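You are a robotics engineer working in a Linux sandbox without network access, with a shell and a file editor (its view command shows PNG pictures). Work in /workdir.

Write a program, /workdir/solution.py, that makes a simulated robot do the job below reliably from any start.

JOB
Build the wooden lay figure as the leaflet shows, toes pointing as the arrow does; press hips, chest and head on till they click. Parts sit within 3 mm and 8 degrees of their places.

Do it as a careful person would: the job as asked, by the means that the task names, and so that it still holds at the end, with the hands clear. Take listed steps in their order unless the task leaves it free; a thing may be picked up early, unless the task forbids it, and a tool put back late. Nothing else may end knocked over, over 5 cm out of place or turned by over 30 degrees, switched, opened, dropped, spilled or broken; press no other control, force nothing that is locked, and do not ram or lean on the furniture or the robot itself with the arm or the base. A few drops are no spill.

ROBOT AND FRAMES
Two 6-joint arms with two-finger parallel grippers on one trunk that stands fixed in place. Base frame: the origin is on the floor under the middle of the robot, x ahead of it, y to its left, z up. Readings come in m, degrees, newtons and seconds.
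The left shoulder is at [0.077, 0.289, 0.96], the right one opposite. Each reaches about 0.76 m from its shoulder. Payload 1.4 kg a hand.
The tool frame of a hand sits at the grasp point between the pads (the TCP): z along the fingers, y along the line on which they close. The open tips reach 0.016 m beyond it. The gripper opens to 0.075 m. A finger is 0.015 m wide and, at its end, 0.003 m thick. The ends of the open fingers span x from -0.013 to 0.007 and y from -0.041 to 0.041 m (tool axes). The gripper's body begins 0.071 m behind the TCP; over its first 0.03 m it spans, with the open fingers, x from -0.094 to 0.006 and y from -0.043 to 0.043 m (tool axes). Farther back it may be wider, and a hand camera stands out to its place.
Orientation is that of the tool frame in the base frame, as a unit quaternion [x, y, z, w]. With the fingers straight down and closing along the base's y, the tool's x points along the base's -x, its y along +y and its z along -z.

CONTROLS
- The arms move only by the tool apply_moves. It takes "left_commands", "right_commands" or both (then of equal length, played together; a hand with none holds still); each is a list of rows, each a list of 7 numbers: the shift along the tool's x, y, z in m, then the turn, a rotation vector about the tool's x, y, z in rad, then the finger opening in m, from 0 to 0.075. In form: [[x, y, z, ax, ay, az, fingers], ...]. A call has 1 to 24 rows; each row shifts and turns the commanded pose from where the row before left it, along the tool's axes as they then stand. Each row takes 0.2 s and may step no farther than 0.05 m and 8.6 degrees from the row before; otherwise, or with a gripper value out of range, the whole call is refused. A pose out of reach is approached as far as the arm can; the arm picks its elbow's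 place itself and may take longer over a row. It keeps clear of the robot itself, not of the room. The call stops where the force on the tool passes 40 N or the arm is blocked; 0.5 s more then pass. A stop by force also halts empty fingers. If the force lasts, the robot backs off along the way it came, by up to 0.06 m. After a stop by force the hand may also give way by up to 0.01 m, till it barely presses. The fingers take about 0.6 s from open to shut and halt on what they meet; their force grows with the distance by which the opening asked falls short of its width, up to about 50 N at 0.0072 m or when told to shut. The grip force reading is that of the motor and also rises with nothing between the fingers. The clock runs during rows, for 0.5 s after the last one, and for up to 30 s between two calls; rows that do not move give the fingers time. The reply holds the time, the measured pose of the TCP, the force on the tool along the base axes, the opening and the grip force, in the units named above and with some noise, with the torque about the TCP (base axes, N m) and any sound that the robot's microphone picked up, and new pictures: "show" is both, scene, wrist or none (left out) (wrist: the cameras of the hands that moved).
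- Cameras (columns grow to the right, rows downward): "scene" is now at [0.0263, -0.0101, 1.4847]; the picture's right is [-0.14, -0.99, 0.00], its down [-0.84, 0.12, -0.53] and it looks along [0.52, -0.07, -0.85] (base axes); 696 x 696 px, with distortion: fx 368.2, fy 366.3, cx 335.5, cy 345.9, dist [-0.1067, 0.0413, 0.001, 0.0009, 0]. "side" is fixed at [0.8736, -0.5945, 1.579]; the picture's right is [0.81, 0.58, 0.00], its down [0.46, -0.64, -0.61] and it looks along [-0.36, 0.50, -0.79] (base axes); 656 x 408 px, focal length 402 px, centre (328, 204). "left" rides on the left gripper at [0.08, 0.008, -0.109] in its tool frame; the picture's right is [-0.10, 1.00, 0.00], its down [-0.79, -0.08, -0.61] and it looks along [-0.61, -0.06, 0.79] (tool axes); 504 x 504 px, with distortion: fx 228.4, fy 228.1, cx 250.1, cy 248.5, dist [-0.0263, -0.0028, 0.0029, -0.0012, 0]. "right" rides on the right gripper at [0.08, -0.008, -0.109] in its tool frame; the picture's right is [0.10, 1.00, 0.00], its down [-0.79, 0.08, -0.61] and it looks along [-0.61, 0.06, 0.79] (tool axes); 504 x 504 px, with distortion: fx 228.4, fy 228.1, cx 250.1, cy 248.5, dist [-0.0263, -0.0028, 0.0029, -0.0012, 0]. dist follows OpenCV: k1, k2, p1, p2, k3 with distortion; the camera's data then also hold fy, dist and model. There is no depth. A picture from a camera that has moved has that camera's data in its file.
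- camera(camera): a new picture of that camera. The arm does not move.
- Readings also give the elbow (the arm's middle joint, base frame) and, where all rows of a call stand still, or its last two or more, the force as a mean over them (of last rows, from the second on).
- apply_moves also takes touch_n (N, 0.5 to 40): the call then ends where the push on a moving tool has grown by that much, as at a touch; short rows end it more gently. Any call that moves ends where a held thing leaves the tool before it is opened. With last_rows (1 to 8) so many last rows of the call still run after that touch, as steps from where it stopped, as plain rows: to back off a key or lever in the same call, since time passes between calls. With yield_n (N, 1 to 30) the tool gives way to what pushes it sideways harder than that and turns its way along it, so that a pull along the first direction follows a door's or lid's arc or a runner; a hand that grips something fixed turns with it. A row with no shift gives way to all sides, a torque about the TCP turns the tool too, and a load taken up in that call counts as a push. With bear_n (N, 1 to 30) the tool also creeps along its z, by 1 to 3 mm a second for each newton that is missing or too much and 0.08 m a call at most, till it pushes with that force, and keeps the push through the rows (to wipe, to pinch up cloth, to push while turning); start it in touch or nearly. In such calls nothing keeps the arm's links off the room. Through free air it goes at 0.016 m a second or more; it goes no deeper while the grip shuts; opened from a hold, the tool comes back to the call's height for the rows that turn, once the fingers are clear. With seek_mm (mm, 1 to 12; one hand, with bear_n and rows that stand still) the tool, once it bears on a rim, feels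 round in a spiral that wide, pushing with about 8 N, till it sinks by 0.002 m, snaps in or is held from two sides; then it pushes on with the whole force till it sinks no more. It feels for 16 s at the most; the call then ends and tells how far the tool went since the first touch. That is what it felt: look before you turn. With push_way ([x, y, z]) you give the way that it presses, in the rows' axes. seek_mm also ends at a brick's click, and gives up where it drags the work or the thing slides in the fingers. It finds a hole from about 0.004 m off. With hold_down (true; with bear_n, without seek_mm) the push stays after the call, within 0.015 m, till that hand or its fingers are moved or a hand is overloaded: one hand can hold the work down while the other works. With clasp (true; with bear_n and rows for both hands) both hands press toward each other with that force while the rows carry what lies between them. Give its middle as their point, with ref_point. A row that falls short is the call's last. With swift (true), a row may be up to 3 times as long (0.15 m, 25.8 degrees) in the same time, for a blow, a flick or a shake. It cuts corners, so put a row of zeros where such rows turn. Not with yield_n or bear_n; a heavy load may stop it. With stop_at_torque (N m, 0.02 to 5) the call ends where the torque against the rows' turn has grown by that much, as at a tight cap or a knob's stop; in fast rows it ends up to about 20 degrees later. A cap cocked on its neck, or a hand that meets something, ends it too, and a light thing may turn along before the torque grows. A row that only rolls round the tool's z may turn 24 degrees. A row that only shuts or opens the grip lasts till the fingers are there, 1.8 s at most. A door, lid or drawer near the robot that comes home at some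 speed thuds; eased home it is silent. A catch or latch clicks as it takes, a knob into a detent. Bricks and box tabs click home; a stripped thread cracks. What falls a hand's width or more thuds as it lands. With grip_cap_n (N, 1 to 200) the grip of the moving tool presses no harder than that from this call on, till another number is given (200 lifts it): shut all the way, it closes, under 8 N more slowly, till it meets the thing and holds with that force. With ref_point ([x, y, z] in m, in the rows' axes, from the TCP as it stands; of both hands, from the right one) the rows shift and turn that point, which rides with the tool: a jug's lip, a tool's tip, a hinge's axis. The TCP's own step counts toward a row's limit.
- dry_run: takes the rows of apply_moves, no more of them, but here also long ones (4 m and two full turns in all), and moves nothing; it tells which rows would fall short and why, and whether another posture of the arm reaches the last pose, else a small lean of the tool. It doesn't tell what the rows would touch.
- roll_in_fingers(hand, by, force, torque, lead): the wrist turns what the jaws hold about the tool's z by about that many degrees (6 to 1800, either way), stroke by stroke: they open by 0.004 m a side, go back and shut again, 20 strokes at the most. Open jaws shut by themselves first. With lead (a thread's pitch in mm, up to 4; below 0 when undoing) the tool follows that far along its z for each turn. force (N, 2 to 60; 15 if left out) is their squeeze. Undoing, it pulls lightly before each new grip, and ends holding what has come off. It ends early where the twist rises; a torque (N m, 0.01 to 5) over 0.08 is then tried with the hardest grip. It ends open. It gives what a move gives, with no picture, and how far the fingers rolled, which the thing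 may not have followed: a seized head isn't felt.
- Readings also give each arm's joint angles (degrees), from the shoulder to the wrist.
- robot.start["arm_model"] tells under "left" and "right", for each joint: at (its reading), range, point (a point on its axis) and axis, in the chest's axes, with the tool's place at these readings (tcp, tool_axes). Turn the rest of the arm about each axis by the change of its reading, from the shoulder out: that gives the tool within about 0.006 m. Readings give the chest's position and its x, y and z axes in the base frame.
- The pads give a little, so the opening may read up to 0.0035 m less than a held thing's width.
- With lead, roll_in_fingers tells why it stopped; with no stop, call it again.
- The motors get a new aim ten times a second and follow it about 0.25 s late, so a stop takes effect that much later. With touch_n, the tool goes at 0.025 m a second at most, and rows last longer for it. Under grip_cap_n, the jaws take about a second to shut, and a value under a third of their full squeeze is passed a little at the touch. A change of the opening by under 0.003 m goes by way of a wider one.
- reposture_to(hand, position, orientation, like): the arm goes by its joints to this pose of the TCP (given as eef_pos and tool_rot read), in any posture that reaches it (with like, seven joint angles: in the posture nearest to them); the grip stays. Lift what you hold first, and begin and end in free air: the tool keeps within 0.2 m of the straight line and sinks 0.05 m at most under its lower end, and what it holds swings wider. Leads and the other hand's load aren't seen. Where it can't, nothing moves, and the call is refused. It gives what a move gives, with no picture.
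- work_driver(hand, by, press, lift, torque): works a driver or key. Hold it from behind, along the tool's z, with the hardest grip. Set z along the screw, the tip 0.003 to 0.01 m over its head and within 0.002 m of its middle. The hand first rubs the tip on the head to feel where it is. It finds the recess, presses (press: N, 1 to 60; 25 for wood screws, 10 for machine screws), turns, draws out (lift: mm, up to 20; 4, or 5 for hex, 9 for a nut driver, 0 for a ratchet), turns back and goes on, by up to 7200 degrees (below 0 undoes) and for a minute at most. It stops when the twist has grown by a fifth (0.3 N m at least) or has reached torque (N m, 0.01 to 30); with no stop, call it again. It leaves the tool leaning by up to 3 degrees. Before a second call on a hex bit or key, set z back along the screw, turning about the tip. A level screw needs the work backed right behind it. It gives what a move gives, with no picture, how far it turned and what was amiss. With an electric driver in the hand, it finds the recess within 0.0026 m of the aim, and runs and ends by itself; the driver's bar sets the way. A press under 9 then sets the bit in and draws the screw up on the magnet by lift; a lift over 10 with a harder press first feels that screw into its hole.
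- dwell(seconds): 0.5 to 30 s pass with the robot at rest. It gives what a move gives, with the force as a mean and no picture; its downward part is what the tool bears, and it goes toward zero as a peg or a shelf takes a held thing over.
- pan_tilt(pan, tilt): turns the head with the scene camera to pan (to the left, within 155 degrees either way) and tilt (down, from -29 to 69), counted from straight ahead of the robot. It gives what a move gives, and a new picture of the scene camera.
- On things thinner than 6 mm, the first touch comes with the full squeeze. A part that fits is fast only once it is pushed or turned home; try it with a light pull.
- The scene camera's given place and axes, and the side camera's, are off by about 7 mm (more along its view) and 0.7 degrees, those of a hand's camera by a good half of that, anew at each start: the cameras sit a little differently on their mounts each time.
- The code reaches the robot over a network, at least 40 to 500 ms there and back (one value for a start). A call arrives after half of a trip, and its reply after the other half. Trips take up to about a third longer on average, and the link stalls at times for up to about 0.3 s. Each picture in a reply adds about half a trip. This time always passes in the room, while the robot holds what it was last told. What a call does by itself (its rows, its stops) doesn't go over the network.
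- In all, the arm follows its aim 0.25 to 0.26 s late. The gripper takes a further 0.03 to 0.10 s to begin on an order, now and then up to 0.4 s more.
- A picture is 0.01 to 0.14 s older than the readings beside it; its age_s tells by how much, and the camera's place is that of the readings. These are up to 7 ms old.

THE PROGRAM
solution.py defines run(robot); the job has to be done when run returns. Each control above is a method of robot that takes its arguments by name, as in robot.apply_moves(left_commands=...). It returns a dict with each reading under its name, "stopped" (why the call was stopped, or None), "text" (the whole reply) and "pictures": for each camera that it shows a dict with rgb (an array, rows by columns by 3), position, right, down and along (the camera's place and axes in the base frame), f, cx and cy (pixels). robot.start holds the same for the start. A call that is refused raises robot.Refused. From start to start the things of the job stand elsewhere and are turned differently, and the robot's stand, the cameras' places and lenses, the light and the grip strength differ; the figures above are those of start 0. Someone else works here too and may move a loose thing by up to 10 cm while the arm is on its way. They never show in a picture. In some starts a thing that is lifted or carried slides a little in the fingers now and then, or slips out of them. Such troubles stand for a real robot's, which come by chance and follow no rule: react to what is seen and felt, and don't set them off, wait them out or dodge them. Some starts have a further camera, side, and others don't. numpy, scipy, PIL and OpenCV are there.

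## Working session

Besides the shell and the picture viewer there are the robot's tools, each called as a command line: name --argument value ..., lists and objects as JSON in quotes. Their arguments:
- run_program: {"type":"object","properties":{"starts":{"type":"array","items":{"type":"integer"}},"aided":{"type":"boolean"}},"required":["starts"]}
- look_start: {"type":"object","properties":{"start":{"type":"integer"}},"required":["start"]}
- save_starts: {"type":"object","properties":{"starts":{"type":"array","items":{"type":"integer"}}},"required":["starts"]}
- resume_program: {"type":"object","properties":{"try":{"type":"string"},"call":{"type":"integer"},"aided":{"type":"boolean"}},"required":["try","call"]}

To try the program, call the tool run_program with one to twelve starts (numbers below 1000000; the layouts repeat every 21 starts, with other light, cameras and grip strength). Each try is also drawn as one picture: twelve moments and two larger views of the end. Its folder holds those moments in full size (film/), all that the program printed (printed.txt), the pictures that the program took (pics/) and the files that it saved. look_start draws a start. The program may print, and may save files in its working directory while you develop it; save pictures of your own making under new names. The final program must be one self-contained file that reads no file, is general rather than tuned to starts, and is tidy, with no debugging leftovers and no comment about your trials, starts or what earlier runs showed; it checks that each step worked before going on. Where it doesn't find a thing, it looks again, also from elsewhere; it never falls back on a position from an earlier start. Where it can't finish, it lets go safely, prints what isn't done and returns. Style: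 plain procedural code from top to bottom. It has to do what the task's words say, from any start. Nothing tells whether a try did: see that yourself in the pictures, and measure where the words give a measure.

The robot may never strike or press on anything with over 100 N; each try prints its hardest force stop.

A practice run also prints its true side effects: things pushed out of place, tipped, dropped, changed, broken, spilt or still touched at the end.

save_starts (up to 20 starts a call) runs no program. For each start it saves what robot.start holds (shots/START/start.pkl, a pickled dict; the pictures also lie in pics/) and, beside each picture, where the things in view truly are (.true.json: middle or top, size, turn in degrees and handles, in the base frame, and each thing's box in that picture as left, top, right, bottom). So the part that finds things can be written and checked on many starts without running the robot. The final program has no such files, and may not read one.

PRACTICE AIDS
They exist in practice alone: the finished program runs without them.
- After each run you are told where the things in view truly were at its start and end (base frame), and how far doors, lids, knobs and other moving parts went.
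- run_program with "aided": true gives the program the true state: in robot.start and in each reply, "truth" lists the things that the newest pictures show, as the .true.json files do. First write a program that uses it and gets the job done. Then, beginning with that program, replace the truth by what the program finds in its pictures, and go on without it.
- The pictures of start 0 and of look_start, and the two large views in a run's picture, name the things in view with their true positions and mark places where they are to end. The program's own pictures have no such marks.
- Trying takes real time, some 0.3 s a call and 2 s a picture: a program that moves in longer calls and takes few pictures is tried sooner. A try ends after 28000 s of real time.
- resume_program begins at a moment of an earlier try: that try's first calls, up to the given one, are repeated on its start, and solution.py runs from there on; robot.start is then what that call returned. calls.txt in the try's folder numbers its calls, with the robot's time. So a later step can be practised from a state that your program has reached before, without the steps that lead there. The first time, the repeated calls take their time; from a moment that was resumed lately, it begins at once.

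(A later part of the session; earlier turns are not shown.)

```bash
cd /workdir; cat src/60_space.py src/65_motion.py
```

```text
# ---------------------------------------------------------------------------------------------------- free space

PEGS = np.array([(x, y, 3, 3) for x, y in [(-95, 340), (-175, 340), (-95, 210), (-175, 210), (-167, -332)]
                 + [(-67, -140 - 50 * i) for i in range(6)]]) * MM
LEAFLET_RIM = np.vstack([chain(LEAFLET[0][a], LEAFLET[0][b], .006, .012) for a, b in ((0, 4), (4, 5), (5, 1))])
BEAM, POST = slab((740, -200, 165, -415, 415), (905, -200, 165, -415, 415)), slab((900, -60, 60, -60, 60), (1550, -60, 60, -60, 60))
BEAM_RIM = chain((.157, -.22, .897), (.157, .22, .897), .011, .015)
ARM_GAP, TRAVEL_GAP, LEAST_GAP = .025, .02, .003
ATTEMPTS = [(TRAVEL_GAP, .2, 0, 9), (TRAVEL_GAP, .15, 25, .2), (.015, .1, 40, .22), (.01, .03, 60, .25), (.006, 0, 90, .3)]
HOME = {h: joints_for(h, shift(SHOULDER[h]) @ turn(Z, SIDE[h] * 35 * DEG) @ shift(.25, 0, .14) @ aimed(0, 45 * DEG)) for h in HANDS}


def room_spheres(ignore=()):
    return np.vstack([present_spheres(ignore), BEAM_RIM, moved(pose(world.mat), np.r_[PEGS, LEAFLET_RIM])])


def arm_at(hand, q, opening):
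    """An arm at one or more postures, as spheres that include the gap that the other arm has to keep."""
    return arm_spheres(hand, true_frames(hand, q), opening).reshape(-1, 4) + [0, 0, 0, ARM_GAP]


def strain(hand, q):
    """A cost that grows near the joints' limits and is infinite beyond them."""
    q = q - world.x[six(OFFSETS[hand])]
    spare = np.minimum(q - LOWEST, HIGHEST - q)
    cost = np.exp(-spare / (np.array([8, 8, 14, 6, 10, 10]) * DEG)).sum(-1) * 2 + .25 * (q[..., 4] ** 2 + .3 * q[..., 5] ** 2)
    return np.where((spare > 0).all(-1), cost, np.inf)


def outside(piece, points):
    planes = piece[1].astype(np.float32)
    return (planes[:, :3] @ points.reshape(-1, 3).T.astype(np.float32) + planes[:, 3:]).max(0).reshape(points.shape[:-1])


def table_gap(points):
    """How far points lie from the leaflet and the robot's beam, and above the table and any lost thing that may stand on it."""
    unseen = max([0] + [t.shape.spheres[:, Z].max() for t in lost()])
    return np.min([points[..., Z] - level(points) - unseen, outside(BEAM, points),
                   outside(LEAFLET, apply(inverse(pose(world.mat)), points))], axis=0)


def clearance(hand, q, opening, spheres, load=NOTHING):
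    """For each posture, the smallest gap of the arm and its load to the room and to the spheres."""
    if len(q) > 300:
        return np.concatenate([clearance(hand, some, opening, spheres, load) for some in np.array_split(q, 2)])
    F = true_frames(hand, q)
    cargo = moved(F[:, -1], load)
    coarse = np.concatenate([arm_spheres(hand, F, opening)[:, :-8], cargo], 1)
    gap = (norm(coarse[..., :3] - SHOULDER[hand]) - coarse[..., 3]).min(1) - .08
    for piece, leeway in (POST, 0), (BEAM, .015):
        gap = np.minimum(gap, (outside(piece, coarse[..., :3]) - coarse[..., 3]).min(1) + leeway)
    gap = np.minimum(gap, (table_gap(cargo[..., :3]) - cargo[..., 3]).min(1, initial=.05))
    for link, pieces in [(6, hand_pieces(hand, opening))] + [(i, [piece]) for i, piece in ARM_PIECES]:
        corners = np.vstack([c for c, _ in pieces])
        allowance = np.where((link == 6) & (corners[:, Z] > 0), 3.5 * MM, -4 * MM) + (link == 1)
        gap = np.minimum(gap, (table_gap(apply(F[:, link], corners)) + allowance).min(1))
        corners = np.r_[corners, load[:, :3]] if link == 6 else corners
        middle, half = (corners.max(0) + corners.min(0)) / 2, np.ptp(corners, axis=0) / 2
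        centres = apply(F[:, link], middle)
        squares = np.square(centres).sum(1)[:, None] - 2 * centres @ spheres[:, :3].T + np.square(spheres[:, :3]).sum(1)
        n, m = np.nonzero(squares < np.square(norm(half) + spheres[:, 3] + .03))
        local = np.einsum('ni,nij->nj', spheres[m, :3] - F[n, link, :3, 3], F[n, link, :3, :3])
        near = (abs(local - middle) - half).max(1, initial=-1) < spheres[m, 3] + .04
        n, local, radii = n[near], local[near], spheres[m[near], 3]
        gaps = [(planes[:, :3] @ local.T + planes[:, 3:]).max(0) for _, planes in pieces]
        gaps += [norm(local - s[:3]) - s[3] for s in load if link == 6]
        np.minimum.at(gap, n, np.min(gaps, axis=0) - radii)
    return gap


def sweep_length(a, b):
    """Roughly how far the farthest part of an arm travels between postures."""
    return norm((a - b) * [.55, .55, .45, .25, .19, .13])


def by_ways(hand, ends, count):
    """Postures that a way between two others may pass through: some regular ones and so many at random."""
    tools = true_frames(hand, ends)[:, -1]
    inward = unit((SHOULDER[hand] - tools[:, :3, 3]) * [1, 1, 0])
    poses = [shift(UP * up + inward * back) @ tools @ shift(0, 0, -out)
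             for up, back, out in grid([0, .05, .12, .2], [0, .1, .2], [0, .06])[1:]]
    poses += [shift(SHOULDER[hand]) @ turn(Z, swing * DEG) @ shift(r, 0, z) @ aimed(0, 45 * DEG)[None]
              for swing, r, z in grid(np.arange(-75, 76, 15), [.26, .38], [-.03, .08, .2])]
    steps = (world.random.normal(size=(count, 6)) + np.r_[UP, 0, 0, 0]) * spread(90, 20) * np.linspace(.2, 1, count)[:, None]
    poses += [[nudged(tool, step) for tool in tools] for step in steps]
    vias = np.vstack([solve(hand, np.vstack(poses)), HOME[hand]])
    return vias[np.isfinite(strain(hand, vias))]


def shortest_way(lengths, passable):
    """The shortest way from node 0 to node 1, trying out only the edges that it would use; None if there is none."""
    checked = set()
    for _ in range(300):
        total, before = dijkstra(lengths, indices=0, return_predecessors=True)
        if not np.isfinite(total[1]):
            break
        path = [1]
        while path[0]:
            path.insert(0, before[path[0]])
        for a, b in [edge for edge in zip(path, path[1:]) if edge not in checked]:
            if not passable(a, b):
                lengths[a, b] = lengths[b, a] = np.inf
                break
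            checked.add((a, b))
        else:
            return path[1:]


def route(hand, goal, opening):
    """Postures by which the arm reaches the goal, as clear of everything as may be."""
    thing, other = held(hand), OTHER[hand]
    load = moved(inverse(pose(hand)) @ pose(thing), thing.shape.spheres) if thing else NOTHING
    spheres = np.vstack([room_spheres([thing]), arm_at(other, true_joints(other), world.opening[other])])
    ends = np.array([true_joints(hand), goal])
    end_gaps = clearance(hand, ends, opening, spheres, load)

    def clear(q):
        wanted = np.minimum((end_gaps + growth * sweep_length(q[:, None], ends)).min(1) - 2 * MM, gap)
        return clearance(hand, q, opening, spheres, load) > wanted

    def passable(a, b):
        return clear(np.linspace(nodes[a], nodes[b], int(sweep_length(nodes[a], nodes[b]) / .012) + 2)).all()
    for gap, growth, count, longest in ATTEMPTS:
        vias = by_ways(hand, ends, count)
        nodes = np.r_[ends, vias[clear(vias)]]
        off_mat = ~on_mat(true_frames(hand, nodes)[:, -1, :3, 3]) * (.3 if thing else 0)
        lengths = sweep_length(nodes[:, None], nodes)
        path = shortest_way(np.where(lengths < longest, lengths + .05 + off_mat + off_mat[:, None], np.inf), passable)
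        if path:
            return nodes[path]
    raise NoWay(f'the {hand} arm has no free way')


# ---------------------------------------------------------------------------------------------------- moving

USUAL_SAG = np.array([0, .2, .1, 0, 0, 0]) * DEG
MOST_LAG = 9.7 * DEG


def read_pose(reply, hand):
    T = shift(reply[hand + '_eef_pos'])
    T[:3, :3] = Rotation.from_quat(reply[hand + '_tool_rot']).as_matrix()
    return T


def note(reply):
    """Takes a reply's readings into the estimate."""
    for hand in HANDS:
        q = joints_for(hand, read_pose(reply, hand))
        travelled = q - world.joints.get(hand, q)
        age_play(hand, travelled)
        world.sag[hand] = USUAL_SAG + (world.sag[hand] - USUAL_SAG) * np.exp(-norm(travelled) / (40 * DEG))
        world.joints[hand], world.opening[hand] = q, reply[hand + '_opening']
    world.sounds += re.findall('snap|click|pop', str(reply.get('heard')))
    world.reply = reply
    return reply


def take_command(hand):
    """Makes the pose at which the tool stands its commanded pose."""
    reply = world.reply
    world.aim[hand], world.sent[hand] = world.joints[hand], read_pose(reply, hand)
    try:
        note(world.robot.reposture_to(hand=hand, position=reply[hand + '_eef_pos'], orientation=reply[hand + '_tool_rot'],
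                                      like=reply[hand + '_joint angles']))
    except world.robot.Refused:
        pass


def command(hand, q, push=None):
    """What to ask of the soft joints for the true posture q, with the tool pushing with the given force."""
    F = frames(hand, q)
    twists = joint_twists(F)
    push = world.push[hand] if push is None else push
    give = (push @ twists[:3] + np.cross(F[-1, :3, 3], push) @ twists[3:]) / STIFFNESS
    give /= max(1, abs(give).max() / MOST_LAG)
    return q - world.x[six(OFFSETS[hand])] - world.x[six(PLAYS[hand])] - world.sag[hand] + give


def rows_to(hand, tools):
    """Rows that lead the commanded pose through these poses; the robot counts in steps of 0.1 mm."""
    rows = []
    for tool in tools:
        step = np.round(difference(inverse(world.sent[hand]) @ tool, np.eye(4)), 4)
        world.sent[hand] = world.sent[hand] @ nudged(np.eye(4), step)
        rows.append([*step.tolist(), world.grip[hand]])
    return rows


def mount(thing, step, height=0.):
    anchor(thing, 'mounted', step, pose(step) @ shift(UP * height), spread([.3, .3, 1], [.7, .7, 4 * (thing.shape.ways > 0)]))
    step.thing, step.good, thing.step = thing, False, None


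def note_fall(thing):
    """A thing has left the fingers: it is taken to be on its rod or on the table below, till a look tells."""
    world.push[thing.parent], thing.doubted = np.zeros(3), True
    if thing.step:
        mount(thing, thing.step)
    else:
        set_loose(thing, shift(UP * (MAT_TOP - pose(thing)[Z, 3])) @ pose(thing), 5, 5)


def send(rows, **options):
    """Plays rows for one or both hands. After a stop, their commands start anew from where they stand."""
    reply = note(world.robot.apply_moves(**{hand + '_commands': rows[hand] for hand in rows}, **options))
    trouble = reply['stopped']
    for hand in HANDS:
        thing = held(hand)
        if reply['stopped'] and hand in rows:
            world.aim[hand], world.sent[hand] = world.joints[hand], read_pose(reply, hand)
        if thing and not world.grip[hand] and (world.opening[hand] < max(thing.move.width - .008, .001) or 'left the tool' in str(trouble)):
            note_fall(thing)
            trouble = f'the {thing.kind} slipped out of the fingers'
    if trouble:
        raise Setback(trouble)
    return reply


def play(hand, commands, opening=None, **options):
    """Leads the arm's command through these joint angles, each taking one row or as many as it needs."""
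    world.grip[hand] = world.grip[hand] if opening is None else float(np.clip(opening, 0, WIDEST))
    path = [world.aim[hand]]
    for q in commands:
        tools = frames(hand, np.linspace(path[-1], q, 9))[:, -1]
        steps = np.array([difference(a, b) for a, b in zip(tools[1:], tools)])
        count = int(8 * max(norm(steps[:, :3]).max() / .045, norm(steps[:, 3:]).max() / (8 * DEG))) + 1
        path += list(np.linspace(path[-1], q, count + 1)[1:])
    tools = frames(hand, np.array(path[1:]))[:, -1]
    for i in range(0, len(tools), 24):
        send({hand: rows_to(hand, tools[i:i + 24])}, **options)
    world.aim[hand] = path[-1]


def set_fingers(hand, opening, **options):
    play(hand, [world.aim[hand]], opening, **options)


def travel(hand, goal, opening=None):
    """Takes the arm to a posture by a free way."""
    if held(hand) or opening and clearance(hand, true_joints(hand)[None], opening, room_spheres())[0] < 2 * LEAST_GAP:
        opening = None
    way = route(hand, goal, opening or world.opening[hand])
    play(hand, [world.aim[hand]] + [command(hand, q) for q in np.repeat(way, 2, axis=0)[:-1]], opening)
    if norm(difference(pose(hand), true_frames(hand, goal)[-1]) / spread(25, 10)) > 1:
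        world.aim[hand] = world.joints[hand]
        raise Setback(f'the {hand} arm did not arrive')


def glide(hand, tool, learn=0., push=None, pace=1.):
    """Moves the tool straight to a pose, so smoothly that the joints trail their commands evenly.
    The share learn of what they trail by is asked for on top from then on. Returns how far off the tool ends."""
    goal = solve(hand, tool)
    start, end = frames(hand, np.array([world.aim[hand], command(hand, goal, push)]))[:, -1]
    change = difference(end, start)
    t = np.linspace(0, 1, int(2 * np.sqrt(max(norm(change[:3]), .1 * norm(change[3:])) / MM) / pace) + 4)[1:]
    play(hand, joints_for(hand, np.array([nudged(start, change * s) for s in t * t * (3 - 2 * t)])))
    world.sag[hand] = np.clip(world.sag[hand] + learn * (true_joints(hand) - goal), -3 * DEG, 3 * DEG)
    return (inverse(tool) @ pose(hand))[:3, 3]


def relax(hand):
    """Takes away most of what the tool pushes with; the rest keeps it from pulling."""
    play(hand, np.linspace(world.aim[hand], command(hand, true_joints(hand)), 6)[1:-1])


def back(tool, distance):
    """A tool pose drawn back along its fingers."""
    return tool @ shift(0, 0, -distance)


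def go_home(*hands):
    """Takes the arms out of the way; the other arm goes first if it bars the way."""
    for hand in hands:
        if sweep_length(true_joints(hand), HOME[hand]) > .04:
            try:
                travel(hand, HOME[hand], WIDEST)
            except NoWay:
                for mover in OTHER[hand], hand:
                    travel(mover, HOME[mover], WIDEST)


def look(*cameras):
    """New views from the scene camera or from the given hands, with the arms at rest."""
    rows = {h: [[0.] * 6 + [world.grip[h]]] for h in HANDS if h in cameras or 'scene' in cameras}
    reply = send(rows, show='scene' if 'scene' in cameras else 'wrist')
    return [classify(new_view(camera, reply['pictures'][camera])) for camera in cameras]


def behind(eye, points, spheres):
    """Whether any of the spheres stands between the eye and one of the points."""
    rays, offsets = unit(points - eye), spheres[:, :3] - eye
    along = np.clip(rays @ offsets.T, 0, norm(points - eye)[:, None] - .01)
    return (norm(offsets - along[..., None] * rays[:, None]) < spheres[:, 3]).any()


def viewpoint(hand, probes, preference, spheres, screens=(), hiders=NOTHING):
    """The posture that shows the probes to the hand's camera; preference(directions, distances) is a further cost."""
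    target, screens = probes.mean(0), [(pose(world.mat), LEAFLET), *screens]
    swing, tilt, below, distance = grid(np.arange(-90, 91, 15) * DEG, np.arange(-15, 76, 10) * DEG,
                                        np.array([8, 20, 30]) * DEG, [.14, .18, .22, .28, .35, .45]).T
    tools = aimed(heading(target - SHOULDER[hand]) + swing, tilt)
    directions = (tools @ turn(Y, -below))[:, :3, Z]
    eyes = target - directions * distance[:, None]
    q = solve(hand, shift(eyes) @ tools @ shift(-LENS[hand]))
    cost = strain(hand, q) + preference(directions, distance) + (30 * DEG - below)
    order = np.argsort(cost)[:np.isfinite(cost).sum()]
    for some in np.array_split(order, len(order) // 60 + 1):
        for i in some[clearance(hand, q[some], WIDEST, spheres) > TRAVEL_GAP] if len(some) else ():
            if not screened(eyes[i], probes, screens, .004).any() and not behind(eyes[i], probes, hiders):
                return q[i]
    raise NoWay(f'the {hand} hand has no place to look from')
```

```bash
cd /workdir; cat src/70_plan.py src/75_survey.py
```

```text
# ---------------------------------------------------------------------------------------------------- planning grips

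PADS = np.array([(0, 0, 7), (1, 0, 10), (2, 0, 12.5)]) * MM
TILTS = np.r_[np.arange(-180, 180, 15), 8, 22, 38, 49, 52, 55, 57.5, 62] * DEG
FINE_TILTS, ROLLS = np.arange(-180, 180, 4) * DEG, np.arange(-30, 31, 15) * DEG
SPARE, APPROACH, HOVER, ENGAGED, WELL_ENGAGED = .02, .055, .025, .012, .02
SLIDING = ('foot', 'upper arm', 'forearm', 'hand')
SNUG = np.array([0, 0, 0, 2 * MM])
REGRIP_COST, MAKESHIFT_COST, ASKEW_COST, CROSSING_COST = 5, 10, 8, 20
STAND_PLACE, STAND_RADIUS = np.array([.42, 0, MAT_TOP]), .062


def leaflet_steps():
    """The seats in the leaflet's order, each fixed to its base. length is how far the rod or pin stands out beyond it.
    Feet and arm parts slide down by themselves: led all the way, they would jam or lever the trunk off."""
    rigid = new_thing('seat').at

    def step(kind, base, seat, length, press=False):
        return Record(kind=kind, parent=next(t for t in world.things if t.kind == base), T=seat, at=rigid, length=length,
                      press=press, slides=kind in SLIDING, thing=None, presses=0, good=False, mends=0, failures=[])
    legs = [step(kind, 'stand', rod @ shift(0, 0, z), LEG_ROD_LENGTH - z)
            for kind, z in (('foot', 0), ('shin', .013), ('knee', .0622), ('thigh', .0762)) for rod in LEG_RODS]
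    trunk = [step('hips', 'stand', shift(0, 0, .150), .013, True), step('waist', 'hips', shift(0, 0, .030), .026),
             step('chest', 'hips', shift(0, 0, .0437), .0123, True), step('head', 'chest', shift(0, 0, .0533), .011, True)]
    arms = [step(kind, 'chest', rod @ shift(0, 0, z), ARM_ROD_LENGTH - z)
            for kind, z in (('upper arm', .009), ('forearm', .051), ('hand', .086)) for rod in ARM_RODS]
    return legs + trunk + arms


def alike(shape):
    """The turns that leave a shape as it is."""
    turns = turn(Z, np.linspace(0, 2 * np.pi, shape.ways or 24, endpoint=False))
    return np.r_[turns, turns @ shift(0, 0, shape.height) @ turn(X, np.pi)] if shape.flips else turns


def grips_of(thing, tight=False):
    """For each place to grip a thing: tool poses in its frame, by symmetry and by tilt, and their costs.
    tight: the grips for a thing that lies awkwardly, which leave less room, may be rolled, or go from end to end."""
    grips, shape = [], thing.shape
    places = [(*place, 0) for place in (*shape.grips, *shape.makeshifts)]
    if tight and shape.height < WIDEST - SPARE:
        places.append((shape.middle / MM, (0,), shape.height / MM, 90))
    tilts, rolls, spare, approach = (FINE_TILTS, ROLLS, .014, .03) if tight else (TILTS, [0], SPARE, APPROACH)
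    for i, (point, azimuths, width, upturn) in enumerate(places):
        azimuths = azimuths or (range(0, 360 // shape.ways, 15) if shape.ways else [0])
        azimuth, roll, tilt, pad = grid(np.array(azimuths) * DEG, rolls, tilts, range(len(PADS))).T
        holds = alike(shape)[:, None] @ shift(np.array(point) * MM) @ turn(Z, azimuth) @ turn(X, roll + upturn * DEG) \
            @ aimed(0, tilt) @ shift(-PADS[pad.astype(int)])
        grips.append(Record(index=i, width=width * MM, opening=width * MM + spare, approach=approach, holds=holds,
                            cost=.5 * pad ** 2 + 5 * abs(roll), makeshift=i >= len(shape.grips)))
    return grips


def worst_costs(hand, stations, opening, spheres):
    """The highest cost, by strain and tightness, met at a series of stations, each an array of tool poses.
    It is infinite where one is out of reach or touches something."""
    postures = np.zeros((len(stations),) + stations[0].shape[:-2] + (6,))
    strains, tightness = np.zeros((2,) + postures.shape[1:-1])
    for q, tools in zip(postures, stations):
        ok = np.isfinite(strains)
        q[ok] = solve(hand, tools[ok])
        strains[ok] = np.maximum(strains[ok], strain(hand, q[ok]))
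    for q in postures:
        ok = np.isfinite(strains + tightness)
        if ok.any():
            gap = clearance(hand, q[ok], opening, spheres)
            tightness[ok] = np.maximum(tightness[ok], np.where(gap > LEAST_GAP, 2 * np.exp((LEAST_GAP - gap) / .005), np.inf))
    return strains + tightness


def pick_costs(hand, thing, T, tools, grip, ignore=()):
    """The costs of taking up, or of putting down, a thing that rests at T with these tool poses."""
    spheres = np.vstack([room_spheres([thing, *ignore]), moved(T, thing.shape.spheres) - [0, 0, 0, LEAST_GAP]])
    tools = T @ tools
    stations = [tools, back(tools, grip.approach), back(tools, grip.approach / 2), shift(UP * .03) @ tools]
    return worst_costs(hand, stations, grip.opening, spheres)


def thread_costs(hand, thing, step, tools, width):
    """The costs of threading a thing held with these tool poses, and how far above its seat it has to be let go.
    The arm should be able to make up for a thing that sits askew, and should not work on a rod that leans away from it."""
    seat, spheres, opening = pose(step), room_spheres([thing]) - SNUG, width + SPARE / 2
    engaged = 0 if step.press else max(step.length - (WELL_ENGAGED if step.slides else ENGAGED), 0)
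    heights = np.linspace(step.length + HOVER, engaged, 4)
    cost = worst_costs(hand, [seat @ shift(0, 0, z) @ tools for z in heights], opening, spheres)
    drop, going = np.full(cost.shape, engaged, float), np.isfinite(cost)
    for z in np.array([100, 80, 60, 45, 35, 25, 15, 8, 2]) * MM:
        if z < engaged and not step.slides:
            going[going] = worst_costs(hand, [seat @ shift(0, 0, z) @ tools[going]], opening, spheres) < cost[going] + 2
            drop[going] = z
    ok = np.isfinite(cost)
    freed = seat @ shift(drop[ok, None] * UP) @ tools[ok]
    cost[ok] = np.maximum(cost[ok], worst_costs(hand, [freed @ shift(0, 0, -z) for z in (.02, .04)], opening, spheres))
    lean = np.arccos(np.clip(-(seat @ tools)[..., Z, Z], -1, 1))
    cost += shunned(step, hand, tools) + step.press * (lean / (25 * DEG)) ** 2
    askew = seat @ shift(heights[[0, -1], None] * UP)[:, None] @ tools[ok]
    askew = np.array([askew @ shift(PADS[0]) @ turn(Y, angle * DEG) @ shift(-PADS[0]) for angle in (-4, 4)])
    cost[ok] += ASKEW_COST * np.isinf(strain(hand, solve(hand, askew))).any((0, 1))
    return cost + CROSSING_COST * (seat[Y, Z] * SIDE[hand] < -.2) + drop / .02 * (not step.slides), drop


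def room_round(spots, spheres):
    return (norm(spots[:, None, :2] - spheres[:, :2]) - spheres[:, 3]).min(1)


def free_rests(thing, count, orientations=None):
    """Poses for a thing on the mat with room round them, spread over where the hands work best."""
    orientations = resting_poses(thing.shape, 1 if upright(pose(thing)) else 8) if orientations is None else orientations
    spots = grid(np.arange(.32, .62, .02), np.arange(-.4, .41, .02), [MAT_TOP])
    radius = norm(thing.shape.points - thing.shape.middle).max() + .008
    spheres = np.vstack([room_spheres([thing]), chain(STAND_PLACE, STAND_PLACE + [.05, 0, 0], STAND_RADIUS + .015, .02),
                         moved(pose(world.mat), chain((.09, 0, 0), (.09, .4, 0), .04, .02))])
    room = room_round(spots, spheres) - radius
    wishes = np.array([(.38, -.2), (.38, .2), (.44, -.3), (.44, .3), (.54, -.14), (.54, .14)])[:count]
    wishes += world.random.normal(size=wishes.shape) * .01
    cost = np.where(on_mat(spots, -min(radius, .04) - .025) & (room > .008), .3 * np.exp(-room / .025), np.inf)
    rests = [shift(spots[(cost + norm(spots[:, :2] - wish)).argmin()]) @ T for wish in wishes if np.isfinite(cost.min())
             for T in orientations]
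    return [rest for rest in rests if sphere_gap(moved(rest, thing.shape.spheres), spheres) > .01]


def new_move(cost, hand, grip, hold, rest=None):
    return Record(cost=cost, hand=hand, width=grip.width, opening=grip.opening, approach=grip.approach, hold=hold, rest=rest)


def cheapest(moves):
    return min(moves, key=lambda move: move.cost, default=Record(cost=np.inf))


def take_costs(hand, thing, grip):
    return pick_costs(hand, thing, pose(thing), grip.holds, grip) + shunned(thing, hand, grip.holds)


def best_move(ways, takes, puts):
    """The cheapest of the hands and grips, given the costs of taking and of putting for each of them."""
    moves = []
    for (hand, grip), take, put in zip(ways, takes, puts):
        cost = take.min(0) + put + grip.cost
        k = cost.argmin()
        moves.append(new_move(cost[k], hand, grip, grip.holds[take[:, k].argmin(), k]))
    return cheapest(moves)


def plan_move(thing, put_costs):
    """How to take a thing to its goal, if need be by way of a rest from which it can be gripped better."""
    ways = [(hand, grip) for grip in grips_of(thing) for hand in HANDS]
    takes, puts = [take_costs(hand, thing, grip) for hand, grip in ways], [put_costs(hand, grip) for hand, grip in ways]
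    moves = [best_move(ways, takes, puts)]
    if moves[0].cost > REGRIP_COST + 3 and any(np.isfinite(take).any() for take in takes):
        for rest in free_rests(thing, 4):
            there = [pick_costs(hand, thing, rest, grip.holds, grip) for hand, grip in ways]
            first, second = best_move(ways, takes, [cost.min(0) for cost in there]), best_move(ways, there, puts)
            if second.cost < moves[0].cost - 3:
                first.cost, first.rest = (first.cost + second.cost) / 2 + REGRIP_COST + 3 * (1 - rest[Z, Z]), rest
                moves.append(first)
    return cheapest(moves)


def plan_shift(thing, rests, tight=False):
    """How to take a thing to any of the rests."""
    moves = []
    for hand, grip in [(hand, grip) for grip in grips_of(thing, tight) for hand in HANDS]:
        take = take_costs(hand, thing, grip) + grip.cost
        usable = [k for k in np.argsort(take.min(0))[:150] if np.isfinite(take[:, k].min())]
        take, holds = take[:, usable], grip.holds[:, usable]
        for rest in rests if usable else ():
            cost = take.min(0) + pick_costs(hand, thing, rest, holds, grip).min(0) + 3 * (1 - rest[Z, Z])
            k = cost.argmin()
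            moves.append(new_move(cost[k], hand, grip, holds[take[:, k].argmin(), k], rest))
    return cheapest(moves)


def shunned(thing, hand, tools):
    """A cost for tool poses like those that have failed on this thing or seat."""
    cost = np.zeros(tools.shape[:-2])
    for failed_hand, failed in thing.failures:
        cost += 5 * (failed_hand == hand) * np.exp(-norm((pose(thing) @ tools - failed)[..., :3, Z]) / .4)
    return cost


def plan_step(steps):
    """The best next move for the open steps of one kind; with two alike, the other is kept in mind."""
    things = [t for t in world.things if t.kind == steps[0].kind and t.state == 'loose']
    known = {}

    def put_costs(j, hand, grip):
        if (j, hand, grip.index) not in known:
            known[j, hand, grip.index] = thread_costs(hand, things[0], steps[j], grip.holds, grip.width)[0].min(0)
        return known[j, hand, grip.index] + MAKESHIFT_COST * grip.makeshift
    moves = [[plan_move(t, partial(put_costs, j)) for j in range(len(steps))] for t in things]
    costs = np.minimum([[move.cost for move in row] for row in moves], 100)
    pairs = costs[::-1, ::-1] if costs.shape == (2, 2) else 0
    i, j = np.unravel_index((1.01 * costs + pairs).argmin(), costs.shape)
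    return things[i], steps[j], moves[i][j]


# ---------------------------------------------------------------------------------------------------- looking round

SURVEY = {'right': [(-.12, -.36, -35, 55), (.08, -.3, 10, 40), (.05, -.12, 40, 50), (-.14, -.14, -20, 70), (-.1, .05, 20, 45)],
          'left': [(-.12, .36, 35, 55), (-.03, .25, -35, 45), (-.16, .12, 20, 70), (-.03, -.02, -10, 40), (-.14, -.14, -25, 50)]}


def look_down(hand, target, swing, dip, distance):
    """A view of a place on the table from about this side, this steeply and this far; none if the arm has no way."""
    wish = aimed(heading(target - SHOULDER[hand]) + swing * DEG, (90 - dip) * DEG)[:3, Z]
    go_home(OTHER[hand])
    spheres, hiders = np.vstack([room_spheres(), arm_at(OTHER[hand], HOME[OTHER[hand]], WIDEST)]), present_spheres()
    try:
        travel(hand, viewpoint(hand, target[None], lambda d, r: 5 * norm(d - wish) + 12 * abs(r - distance), spheres,
                               hiders=hiders[norm(hiders[:, :2] - target[:2]) > .03] * [1, 1, 1, distance < .2]), WIDEST)
    except NoWay:
        return []
    return look(hand)


def look_round():
    """Views from both hands that cover the mat; they differ a little from time to time."""
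    return [view for hand in HANDS for x, y, swing, dip in SURVEY[hand]
            for view in look_down(hand, apply(pose(world.mat), np.array([x, y, 0])), swing + world.random.normal() * 8, dip, .3)]


def look_closely(place):
    """Two near views of a place on the table."""
    for hand in sorted(HANDS, key=lambda h: -SIDE[h] * place[Y]):
        views = [view for swing, dip in ((25, 70), (-30, 42)) for view in look_down(hand, place, swing * SIDE[hand], dip, .15)]
        if views:
            break
    return views


def fit_in_turn(views, sources, rounds):
    """Fits views that were taken one after the other, with the arms moving in between."""
    for view in views:
        for hand in HANDS:
            age_play(hand, np.ones(6))
        fit_outlines([view], sources, rounds)
    for hand in HANDS:
        age_play(hand, np.full(6, 3))
    for view in views:
        place_camera(view)


def identify(views):
    """Finds the lost things in the views. What leaves doubt is looked at closely and judged once more."""
    seen = []
    for last in False, False, False, True:
        sought = lost()
        if not sought:
            break
        last_places = np.array([pose(t)[:3, 3] for t in sought])
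        strays = sorted(recognise(views, sought), key=lambda place: norm(last_places - place).min())[:2 * len(lost())]
        doubted = [t for t in sought if t.state != 'lost' and t.doubted]
        places = [apply(pose(t), t.shape.middle) for t in doubted] + strays
        places = [place for place in places if all(norm(place - other) > .025 for other in seen)]
        if last or not places:
            break
        for place in sorted(places, key=lambda place: place[Y]):
            views = views + look_closely(place)
            seen.append(place)
        for thing in doubted:
            thing.state = 'lost'
    for thing in present():
        thing.doubted = False


def survey():
    """Finds the mat and the parts, and with them the errors of the arms and cameras."""
    for thing in world.things:
        thing.state = 'lost'
    go_home(*HANDS)
    note(world.robot.pan_tilt(pan=-5, tilt=55))
    scene, = look('scene')
    T, _ = find_mat([scene], on_plane(.6, 0, 0), np.arange(-70, 71, 3) * DEG, .35, .01)
    anchor(world.mat, 'fixed', None, T, spread([15, 15, 0], [0, 0, 2]))
    views = [scene] + look_round()
    balance(views)
    views = [classify(view) for view in views]
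    for things, doubt, rounds in ([world.stand], 8, 8), (world.things, 3, 5):
        recognise(views[:len(things)], things)
        for thing in present():
            loosen(thing, spread([doubt, doubt, 0], 0))
        world.P[:len(ROBOT_DOUBT), :len(ROBOT_DOUBT)] += np.diag((ROBOT_DOUBT / 3) ** 2)
        loosen(world.mat, spread([5, 5, 0], [0, 0, .5]))
        fit_in_turn(views, (fingertips, mat_edges, features), rounds)
        for thing in world.things:
            thing.state = 'lost'
    identify(views)
    world.surveyed = True


def take_stock(thorough):
    """Checks with the scene camera that the loose things are where they should be, and looks for those that are not."""
    go_home(*HANDS)
    scene, = look('scene')
    fit_outlines([scene], (features,))
    unsure = [step for step in world.steps if step.thing and step.thing.doubted]
    for thing in present():
        shown, share = support(thing, [scene])
        trace_low(thing, shown, share)
        if thing.doubted and thing.state != 'held' and thing is not world.stand or thing.state == 'loose' and shown > 7 and share < .3:
            thing.state = 'lost'
    if lost() and not thorough:
        identify([scene])
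    if lost() or thorough:
        views = [scene] + look_round()
        for thing in [t for t in present() if thorough and t.state == 'loose' and t is not world.stand]:
            thing.state = 'lost'
        identify(views)
    for step in unsure:
        if step.thing.state == 'lost':
            step.thing.state, step.thing.doubted = 'mounted', False
        else:
            step.thing, step.mends = None, 0
    if lost():
        raise Setback(f'the {lost()[0].kind} cannot be found')


def contrast(view, piece, pixels):
    """How much more of the piece's wood lies just inside these outline points than just outside."""
    image = view.material[piece.material]
    return sum(sample(image, pixels - d * piece.normals) - sample(image, pixels + d * piece.normals) for d in (1.5, 3)) / 2


def wooden_pieces(views, thing):
    return [(view, f) for view in views for f in features(view) if part_of(f.thing, thing) and f.material in (LIGHT, DARK, SOMBRE)]


def find_turn(views, thing):
    """Turns a mounted thing's estimate about its rod to where its outline best matches the wood in the views."""
    poses, scores = thing.T @ turn(Z, np.arange(0, 360 // thing.shape.ways, 10) * DEG), []
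    for thing.T in poses:
        contrasts = np.concatenate([np.zeros(20)] + [contrast(v, f, f.pixels) for v, f in wooden_pieces(views, thing)])
        scores.append(contrasts.mean())
    trace('  turn', np.array(scores))
    thing.T = poses[np.argmax(scores)]


def hunt(views, thing, sigma):
    """Moves a thing's estimate, by about sigma at most, to where its outline best matches the wood in the views."""
    axes, pivot = pose(thing.parent)[:3, :3], shift(thing.shape.middle)
    for scale in 1, .6, .3, .15:
        steps = world.random.normal(size=(500, 6)) * sigma * scale * np.linspace(0, 1.5, 500)[:, None]
        middle, score = (pose(thing) @ pivot)[:3, 3], -np.square(steps / (sigma + 1e-9)).sum(1) * 20
        for view, f in wooden_pieces(views, thing):
            points = f.points + (steps[:, None, :3] + np.cross(steps[:, None, 3:], (f.points - middle) @ axes)) @ axes.T
            score += contrast(view, f, project(view, points.reshape(-1, 3))[0].reshape(len(steps), -1, 2)).sum(1)
        thing.T = nudged(thing.T @ pivot, steps[score.argmax()]) @ inverse(pivot)


def refit(views, *doubts):
    """Fits the views, allowing each (thing, sigma) to have moved that much or, if need be, much more.
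    Returns the things that cannot be fitted; the estimate then stays as it was."""
    def saved():
        return world.x.copy(), world.P.copy(), [thing.T for thing, _ in doubts]

    def restore(state):
        world.x, world.P = state[0].copy(), state[1].copy()
        for (thing, _), T in zip(doubts, state[2]):
            thing.T = T
        for view in views:
            place_camera(view)

    before, tries, wide = saved(), [], [False] * len(doubts)
    for _ in range(2):
        restore(before)
        for (thing, sigma), search in zip(doubts, wide):
            spins = thing.state == 'mounted' and thing.shape.ways and not thing.parent.press
            if search:
                find_turn(views, thing) if spins else hunt(views, thing, 10 * sigma)
            loosen(thing, sigma * (2 if spins else 5) ** search, apply(thing.T, thing.shape.middle * (not spins)))
        fit_outlines(views)
        shown, shares = np.array([support(thing, views) for thing, _ in doubts]).T
        shares[shown < 8] = 1
        tries.append((shares.sum() - .1 * sum(wide), shares, saved()))
        wide = shares < .8
        if not wide.any():
            break
    _, shares, state = max(tries, key=lambda t: t[0])
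    misfits = [thing for (thing, _), share in zip(doubts, shares) if share < .55]
    restore(before if misfits else state)
    return misfits


def confirm(views, *doubts):
    for thing in refit(views, *doubts):
        thing.doubted = thing.state != 'mounted'
        raise Setback(f'the {thing.kind} is not where it should be')
```

```bash
cd /workdir; cat src/80_act.py
```

```text
# ---------------------------------------------------------------------------------------------------- handling

ON_TABLE, IN_FINGERS = spread([.7, .7, 0], [0, 0, .7]), spread([.3, .15, .3], [.4, .8, .4])
WEIGHTS, GRIP_FORCES = {'stand': 5.5}, {'stand': 200, 'hips': 25, 'chest': 25, 'head': 20}
LIGHT_GRIP, SOFT_GRIP = 10, 2
ELBOW_ROOM = .15
PRESS_FORCES = {'hips': 9, 'chest': 9, 'head': 16}
PRESS_SPOTS = {'hips': ((.013, .030), (WIDEST, .004)), 'chest': ((.013, .0533), (.036, .051)), 'head': ((0, .046),)}
HOPS = [(0, 0), (0, 0), (1.8, 0), (-1.8, 0)], [(0, 0), (0, 1.6), (0, -1.6), (3, 0), (-3, 0)]


def on_rod(thing):
    """How much a mounted thing may shift and turn between two looks."""
    return spread([.1, .1, 1], [.2, .2, 2 * (thing.shape.ways > 0)])


def grasp_of(thing):
    """The pose of the tool that holds a thing, in the thing's frame."""
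    return inverse(pose(thing)) @ pose(thing.parent)


def grip(thing, move, force, *doubts):
    """Closes the fingers on a thing, looking at it twice on the way."""
    hand = move.hand
    thing.failures.append((hand, pose(thing) @ move.hold))
    travel(hand, solve(hand, back(pose(thing) @ move.hold, move.approach)), move.opening)
    if abs(world.grip[hand] - move.opening) > MM:
        set_fingers(hand, move.opening)
    confirm(look(hand), *doubts)
    for distance in .025, .012:
        glide(hand, back(pose(thing) @ move.hold, distance), learn=.8, pace=1.3)
    refit(look(hand), *doubts)
    for _ in range(4):
        miss = glide(hand, pose(thing) @ move.hold, learn=.7)
        trace('  miss', miss * 1e3)
        if norm(miss * [.5, 1, .7]) < 1.2 * MM:
            break
    if norm(miss) > .004:
        world.sag[hand] = USUAL_SAG
        raise Setback(f'the fingers do not get to the {thing.kind}')
    set_fingers(hand, move.width + .003)
    set_fingers(hand, 0, grip_cap_n=force)
    if not max(move.width - .006, .0015) < world.opening[hand] < move.width + .004:
        thing.doubted = thing.state == 'loose'
        raise Setback(f'the fingers did not shut on the {thing.kind}')
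    miss = shift((inverse(pose(hand)) @ pose(thing) @ move.hold)[:3, 3] * [1, 0, 1])
    anchor(thing, 'held', hand, pose(hand) @ miss @ inverse(move.hold), spread([1, .6, 1], 3), PADS[0])
    thing.move = move


def pick(thing, move):
    hand = move.hand
    go_home(OTHER[hand])
    grip(thing, move, GRIP_FORCES.get(thing.kind, LIGHT_GRIP), (thing, ON_TABLE))
    world.push[hand] = UP * WEIGHTS.get(thing.kind, 0)
    glide(hand, shift(UP * .03) @ pose(hand), pace=1.5)
    refit(look(hand), (thing, IN_FINGERS))
    thing.failures.pop()


def put_down(thing, rest):
    hand, turns, move = thing.parent, alike(thing.shape), thing.move
    costs = pick_costs(hand, thing, rest, turns @ grasp_of(thing), move)
    if not np.isfinite(costs.min()):
        raise Setback(f'the {thing.kind} is held too awkwardly')
    goal = rest @ turns[costs.argmin()]
    travel(hand, solve(hand, shift(UP * .03) @ goal @ grasp_of(thing)))
    refit(look(hand), (thing, IN_FINGERS))
    glide(hand, shift(UP * .007) @ goal @ grasp_of(thing), learn=.9)
    world.push[hand] = np.zeros(3)
    glide(hand, shift(UP * -.002) @ goal @ grasp_of(thing))
    set_fingers(hand, move.opening)
    set_loose(thing, shift((pose(thing) - goal)[:3, 3] * [1, 1, 0]) @ goal, 2, 4)
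    glide(hand, back(pose(hand), move.approach), pace=2)
    confirm(look(hand), (thing, ON_TABLE))


def set_aside(thing):
    """Puts a held thing down on a free spot: upright if the hand can, else lying, else just as it is held."""
    shape, grasp = thing.shape, grasp_of(thing)
    as_held = laid_down(shape, aimed(np.array([-.5, .5]), np.full(2, 25 * DEG)) @ inverse(grasp))
    for orientations in resting_poses(shape, 8), as_held, shift(UP * .012) @ as_held:
        rests = free_rests(thing, 6, orientations)
        costs = [pick_costs(thing.parent, thing, rest, alike(shape) @ grasp, thing.move).min() + 5 * (not upright(rest))
                 for rest in rests]
        if np.isfinite(min(costs, default=np.inf)):
            return put_down(thing, rests[np.argmin(costs)])
    raise Setback(f'there is no place to put the {thing.kind} down')


def move_aside(thing, place, tight=False):
    """Takes a loose thing to a free spot away from a place. Returns whether there was a way to."""
    thing.removals += 1
    move = plan_shift(thing, [rest for rest in free_rests(thing, 6) if norm(rest[:2, 3] - place[:2]) > ELBOW_ROOM], tight)
    if np.isfinite(move.cost):
        pick(thing, move)
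        put_down(thing, move.rest)
    return np.isfinite(move.cost)


def make_room(thing):
    """For a thing that no grip takes to its place: moves it or a neighbour elsewhere, if need be in a tight grip."""
    place = pose(thing)[:3, 3]
    gaps = [(norm(pose(t)[:3, 3] - place), t.at, t) for t in world.things[1:] if t.state == 'loose']
    near = [t for gap, _, t in sorted(gaps) if gap < ELBOW_ROOM and t.removals < 8]
    crowded = any(np.isfinite(pick_costs(hand, thing, pose(thing), grip.holds, grip, near)).any()
                  for grip in grips_of(thing) for hand in HANDS)
    if not any(move_aside(t, place, tight) for tight in (False, True) for t in near if tight or crowded):
        raise Setback(f'no grip takes the {thing.kind} to its place')


# ---------------------------------------------------------------------------------------------------- threading

def tool_at(thing, step, height):
    """The tool pose that holds the thing this far above its seat."""
    return pose(step) @ shift(0, 0, height) @ thing.turned @ grasp_of(thing)


def mouth(thing, step):
    """Where the mouth of the held thing's bore is, counted from its seat."""
    return (inverse(pose(step)) @ pose(thing) @ inverse(thing.turned))[:3, 3]


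def watch(thing, step, way, afresh):
    """Sets the free hand where its camera sees the rod's tip from the side, clear of the other arm's way;
    afresh: from another side than now."""
    hand, watcher = thing.parent, OTHER[thing.parent]
    tip, row = pose(step) @ shift(0, 0, step.length), pose(world.stand)[:3, X]
    F = true_frames(hand, solve(hand, tool_at(thing, step, step.length)))
    across = unit(np.cross(tip[:3, Z], tip[:3, 3] - apply(F[-1], LENS[hand])))
    now = unit(tip[:3, 3] - apply(pose(watcher), LENS[watcher]))

    def preference(directions, distances):
        in_line, stale = np.exp(-(directions @ np.cross(UP, row) / .3) ** 4), np.exp(-(norm(directions - now) / .35) ** 2)
        return 12 * distances - 6 * abs(directions @ across) + 2 * abs(directions[:, Z] + .3) + 5 * in_line + 5 * afresh * stale
    spheres = np.vstack([room_spheres(), arm_at(hand, way, thing.move.width)])
    screens = [(F[-1], piece) for piece in hand_pieces(hand, thing.move.width)] + [(F[i], piece) for i, piece in ARM_PIECES]
    travel(watcher, viewpoint(watcher, apply(tip, grid([0], [0], [-.011, -.003])), preference, spheres, screens), WIDEST)


def lower(thing, step, height, stride):
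    """Leads the thing down its rod to this height, stride by stride. Returns whether it followed."""
    start = mouth(thing, step)[Z]
    for goal in np.linspace(start, height, int((start - height) / stride) + 2)[1:] if start > height + MM else ():
        glide(thing.parent, tool_at(thing, step, goal))
        trace('  lower', np.r_[goal, mouth(thing, step)] * 1e3, world.reply[thing.parent + '_contact_force'])
        if mouth(thing, step)[Z] > goal + max(.003, .3 * stride):
            return False
    return True


def lift_off(thing, step):
    """Lifts the held thing along its rod till it is clear of the tip."""
    rise = max(step.length + HOVER - mouth(thing, step)[Z], 0)
    glide(thing.parent, shift(pose(step)[:3, Z] * rise) @ pose(thing.parent), pace=.7)
    set_fingers(thing.parent, 0, grip_cap_n=GRIP_FORCES.get(thing.kind, LIGHT_GRIP))


def enter(thing, step, hop):
    """Brings the bore over the rod, or by hop beside where the rod seems to be, and down. Returns whether it went on.
    At the arm rods the grip is soft, so that the part gives way before the hips are levered off."""
    hand, tip = thing.parent, step.length
    thing.turned[:2, 3] += hop[:2]
    confirm(look(*HANDS), (thing, IN_FINGERS), *figure_doubts())
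    for height in .017, .009:
        glide(hand, tool_at(thing, step, tip + height), learn=.8)
    if step.parent.kind == 'chest' and step.slides:
        set_fingers(hand, 0, grip_cap_n=SOFT_GRIP)
    confirm(look(*HANDS), (thing, IN_FINGERS), *figure_doubts())
    for _ in range(4):
        glide(hand, tool_at(thing, step, tip + .0035), learn=.6)
        trace('  aim', mouth(thing, step) * 1e3 - [0, 0, tip * 1e3], hop * 1e3)
        if norm(mouth(thing, step)[:2]) < .8 * MM:
            break
    if norm(mouth(thing, step)[:2]) < .002:
        lower(thing, step, max(tip - .009, .002), .006)
        confirm(look(*HANDS), (thing, IN_FINGERS), *figure_doubts())
        where = mouth(thing, step)
        trace('mouth', where * 1e3 - [0, 0, tip * 1e3])
        if where[Z] < tip - (.0025 if step.press else .004) and norm((where + hop / 2)[:2]) < .0015 + norm(hop) / 2:
            return True
    lift_off(thing, step)
    thing.turned[:2, 3] -= hop[:2]
    return False


def push_on(thing, step):
    """Pushes a tight-fitting part far enough on to stand by itself."""
    for force in 1.5, 3, 4.5:
        if mouth(thing, step)[Z] > .003:
            glide(thing.parent, tool_at(thing, step, mouth(thing, step)[Z] - MM), push=-UP * force)
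            trace('  push', force, mouth(thing, step) * 1e3)
    relax(thing.parent)


def snap_seats():
    """The filled seats whose parts have to click."""
    return [step for step in world.steps if step.press and step.thing]


def open_joints():
    """How many of them are not fast, going by the sounds heard."""
    return len(snap_seats()) - world.sounds.count('snap') + world.sounds.count('pop')


def likeliest_open():
    """The seat whose joint needs a press, if any: after a pop the hips, which are the weakest; else the newest."""
    if open_joints() <= 0:
        for step in snap_seats():
            step.presses = 2
    elif world.sounds.count('pop') > world.pops:
        snap_seats()[0].presses = -1
    world.pops = world.sounds.count('pop')
    return min(snap_seats(), key=lambda step: step.presses) if open_joints() > 0 else None


def figure_doubts():
    """How much the figure may have moved between two looks; a trunk with an open joint can sway."""
    sway = spread([.1, .1, .3], [2, .5, .5]) if open_joints() > 0 else spread(.02, .05)
    return [(world.stand, ON_TABLE)] + [(s.thing, sway) for s in snap_seats()]


def bear_down(hand, touch, most_force, most_depth, sounds):
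    """Pushes down from a pose, harder and harder, till there are more sounds. The figure gives way sideways,
    so the tool is steered back over it before the force is raised."""
    force, aside = 0, np.zeros(3)
    for _ in range(2 * most_force + 6):
        depth = max((touch - pose(hand))[Z, 3], 0)
        if len(world.sounds) > sounds or depth > most_depth or force > most_force:
            break
        glide(hand, shift(aside - UP * (depth + MM / 2)) @ touch, push=-UP * force)
        drift = (pose(hand) - touch)[:3, 3] * [1, 1, 0]
        trace('press', force, (pose(hand) - touch)[:3, 3] * 1e3, aside * 1e3, world.reply[hand + '_contact_force'])
        aside -= .6 * drift
        force += norm(drift) < .0025
    relax(hand)


def press(step):
    """Presses a part down till its joint clicks: with the fingertips astride its pin or neck or, where they
    have no room, with its sides between the fingers, which then also set it upright."""
    kind, spheres, thing = step.kind, room_spheres() - SNUG, step.thing
    azimuth, tilt = grid(np.array(range(0, 360, 15) if kind == 'head' else (90, 270)) * DEG, np.arange(10, 86, 5) * DEG).T
    for opening, top in PRESS_SPOTS[kind]:
        clamps = opening == WIDEST
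        tools = shift(UP * top) @ aimed(azimuth, tilt) @ shift(-FINGERTIP[0] * [1, 0, 1 - clamps / 2])
        stations = [back(pose(thing) @ shift(UP * .004) @ tools, z) for z in (0, .02, .04)]
        costs = np.array([worst_costs(h, stations, opening, spheres) + 6 * tilt ** 2 + shunned(thing, h, tools)
                          + 3 * norm((pose(h) - stations[2])[:, :3, 3]) for h in HANDS])
        if np.isfinite(costs.min()):
            break
    else:
        raise Setback(f'no hand can press on the {kind}')
    i, k = np.unravel_index(costs.argmin(), costs.shape)
    hand, tool = HANDS[i], tools[k]
    trace('press with', hand, np.array([opening, azimuth[k] / DEG, tilt[k] / DEG, costs.min()]))
    step.presses += 1
    go_home(OTHER[hand])
    travel(hand, solve(hand, stations[2][k]), opening)
    set_fingers(hand, opening)
    for distance in .015, 0:
        confirm(look(hand), *figure_doubts())
        glide(hand, back(pose(thing) @ shift(UP * .004) @ tool, distance), learn=.8)
    sounds, height, touch = len(world.sounds), max(seat_error(step)[0], 0), pose(thing) @ tool
    if clamps:
        touch = pose(step) @ shift(UP * height) @ inverse(pose(thing)) @ pose(hand)
        set_fingers(hand, 0, grip_cap_n=15)
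    bear_down(hand, touch, PRESS_FORCES[kind], .005 + height, sounds)
    set_fingers(hand, opening) if clamps else glide(hand, shift(UP * .005) @ touch)
    glide(hand, back(pose(hand), .04), pace=1.5)
    if 'snap' in world.sounds[sounds:]:
        anchor(thing, 'mounted', step, pose(step), spread(.2, .5))
        step.presses = 2
    else:
        thing.failures.append((hand, touch))
    refit(look(hand), *figure_doubts())


def release(thing, step):
    """Lets go of a thing that is on its rod and draws the hand back."""
    hand, height = thing.parent, max(mouth(thing, step)[Z], 0) * (thing.kind == 'head')
    set_fingers(hand, thing.move.width + SPARE / 2)
    mount(thing, step, height)
    loosen(world.stand, spread([3, 3, 0], [0, 0, 3]) * (step.parent is world.stand))
    glide(hand, back(pose(hand), .04), pace=1.5)


def seat(thing, step, height):
    """Takes a thing that is on its rod down to this height, lets go and sees whether it sits right."""
    if step.press:
        push_on(thing, step)
    elif not lower(thing, step, height, .008 if step.slides else .025):
        relax(thing.parent)
    release(thing, step)
    views = look(*HANDS)
    step.good = not refit(views, (thing, on_rod(thing)), *figure_doubts()) and support(thing, views)[0] > 14 \
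        and sits_right(step) and thing.kind != 'hand'


def seat_error(step):
    """How far a mounted thing sits above its seat, and how far it is turned on it."""
    T = inverse(pose(step)) @ pose(step.thing)
    return T[Z, 3], heading(T[:2, X]) * (step.thing.shape.ways > 0)


def sits_right(step):
    """Once the trunk is on, a part is let be unless it is near the limit, as a new grip may shake the figure apart."""
    height, turned = seat_error(step)
    trace('seated', step.kind, np.array([height * 1e3, turned / DEG]))
    return step.press or abs(height) < 2.5 * MM and abs(turned) < (6.5 if snap_seats() else 4) * DEG


def thread(thing, step):
    hand, turns = thing.parent, alike(thing.shape)
    costs, drops = thread_costs(hand, thing, step, turns @ grasp_of(thing), thing.move.width)
    if not np.isfinite(costs.min()):
        raise Setback(f'the {thing.kind} is held too awkwardly')
    thing.turned, drop = turns[costs.argmin()], drops[costs.argmin()]
    last = tool_at(thing, step, drop)
    way = solve(hand, np.array([tool_at(thing, step, step.length + HOVER), last, last @ shift(0, 0, -.04)]))
    step.failures.append((hand, last))
    travel(hand, way[0])
    side = unit((thing.turned @ grasp_of(thing))[:3, Y] * [1, 1, 0])
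    for hops in HOPS:
        watch(thing, step, way, hops is not HOPS[0])
        thing.step = step
        if any(enter(thing, step, (np.cross(side, UP) * ahead + side * aside) * MM) for ahead, aside in hops):
            seat(thing, step, drop)
            step.failures.pop()
            return
    raise Setback(f'the {thing.kind} did not find its rod')


def inspect(step):
    """Looks closely at a mounted thing, with one camera from the side and one from as far along its rod as may be."""
    thing, stand, axis = step.thing, world.stand, pose(step)[:3, Z]
    probes, hiders = apply(pose(thing), thing.shape.middle)[None], present_spheres([thing])
    near = 'left' if axis[Y] + probes[0, Y] > 0 else 'right'
    go_home(*HANDS)
    for hand, steep in (near, thing.shape.ways > 0), (OTHER[near], False):
        spheres = np.vstack([room_spheres(), arm_at(OTHER[hand], true_joints(OTHER[hand]), WIDEST)])
        travel(hand, viewpoint(hand, probes, lambda d, r: 25 * r + 5 * abs(np.arccos(-d @ axis) - (0 if steep else 1.3)),
                               spheres, hiders=hiders[hiders[:, 3] > .004]), WIDEST)
    misfits = refit(look(*HANDS), (thing, 2 * on_rod(thing)), (stand, ON_TABLE))
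    if misfits:
        thing.doubted = misfits[0] is thing and not step.press
        raise Setback(f'the {misfits[0].kind} is not where it should be')
    step.good = sits_right(step)


def mend(step):
    """Grips a mounted thing once more, to turn it straight or to press it home."""
    thing, moves = step.thing, []
    spheres = np.vstack([room_spheres([thing]), moved(pose(thing), thing.shape.spheres) - SNUG]) - SNUG
    for hand, g in [(hand, g) for g in grips_of(thing) for hand in HANDS]:
        holds, g.opening = g.holds.reshape(-1, 4, 4), g.width + SPARE * .6
        now = pose(thing) @ holds
        cost = worst_costs(hand, [now, pose(step) @ holds, back(now, APPROACH / 2), back(now, APPROACH)], g.opening, spheres)
        cost += shunned(thing, hand, holds) + np.tile(g.cost, len(g.holds)) + MAKESHIFT_COST * g.makeshift
        moves.append(new_move(cost.min(), hand, g, holds[cost.argmin()]))
    best = cheapest(moves)
    if not np.isfinite(best.cost):
        raise Setback(f'the mounted {thing.kind} cannot be gripped')
    go_home(OTHER[best.hand])
    grip(thing, best, SOFT_GRIP, (thing, on_rod(thing)), (world.stand, ON_TABLE))
    thing.turned, thing.step = np.eye(4), step
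    thing.turned = shift(mouth(thing, step) * [1, 1, 0])
    glide(best.hand, tool_at(thing, step, mouth(thing, step)[Z]), pace=.6)
    seat(thing, step, 0)


def withdraw(hand):
    """Takes a hand clear of what it was working on. A part that is well on its rod is left there."""
    thing = held(hand)
    if thing and thing.step:
        step, where = thing.step, mouth(thing, thing.step)
        if norm(where[:2]) < .002 and where[Z] < step.length - min(ENGAGED, step.length / 2):
            release(thing, step)
        else:
            lift_off(thing, step)
            thing.step = None
    elif not thing:
        if not world.grip[hand]:
            set_fingers(hand, world.opening[hand] + .015)
        q = solve(hand, np.array([pose(hand), back(pose(hand), .04)]))
        now, then = clearance(hand, q, world.opening[hand], room_spheres()) if np.isfinite(strain(hand, q[1])) else (1, 1)
        if now < min(then, TRAVEL_GAP / 2):
            glide(hand, back(pose(hand), .04), pace=1.5)
```

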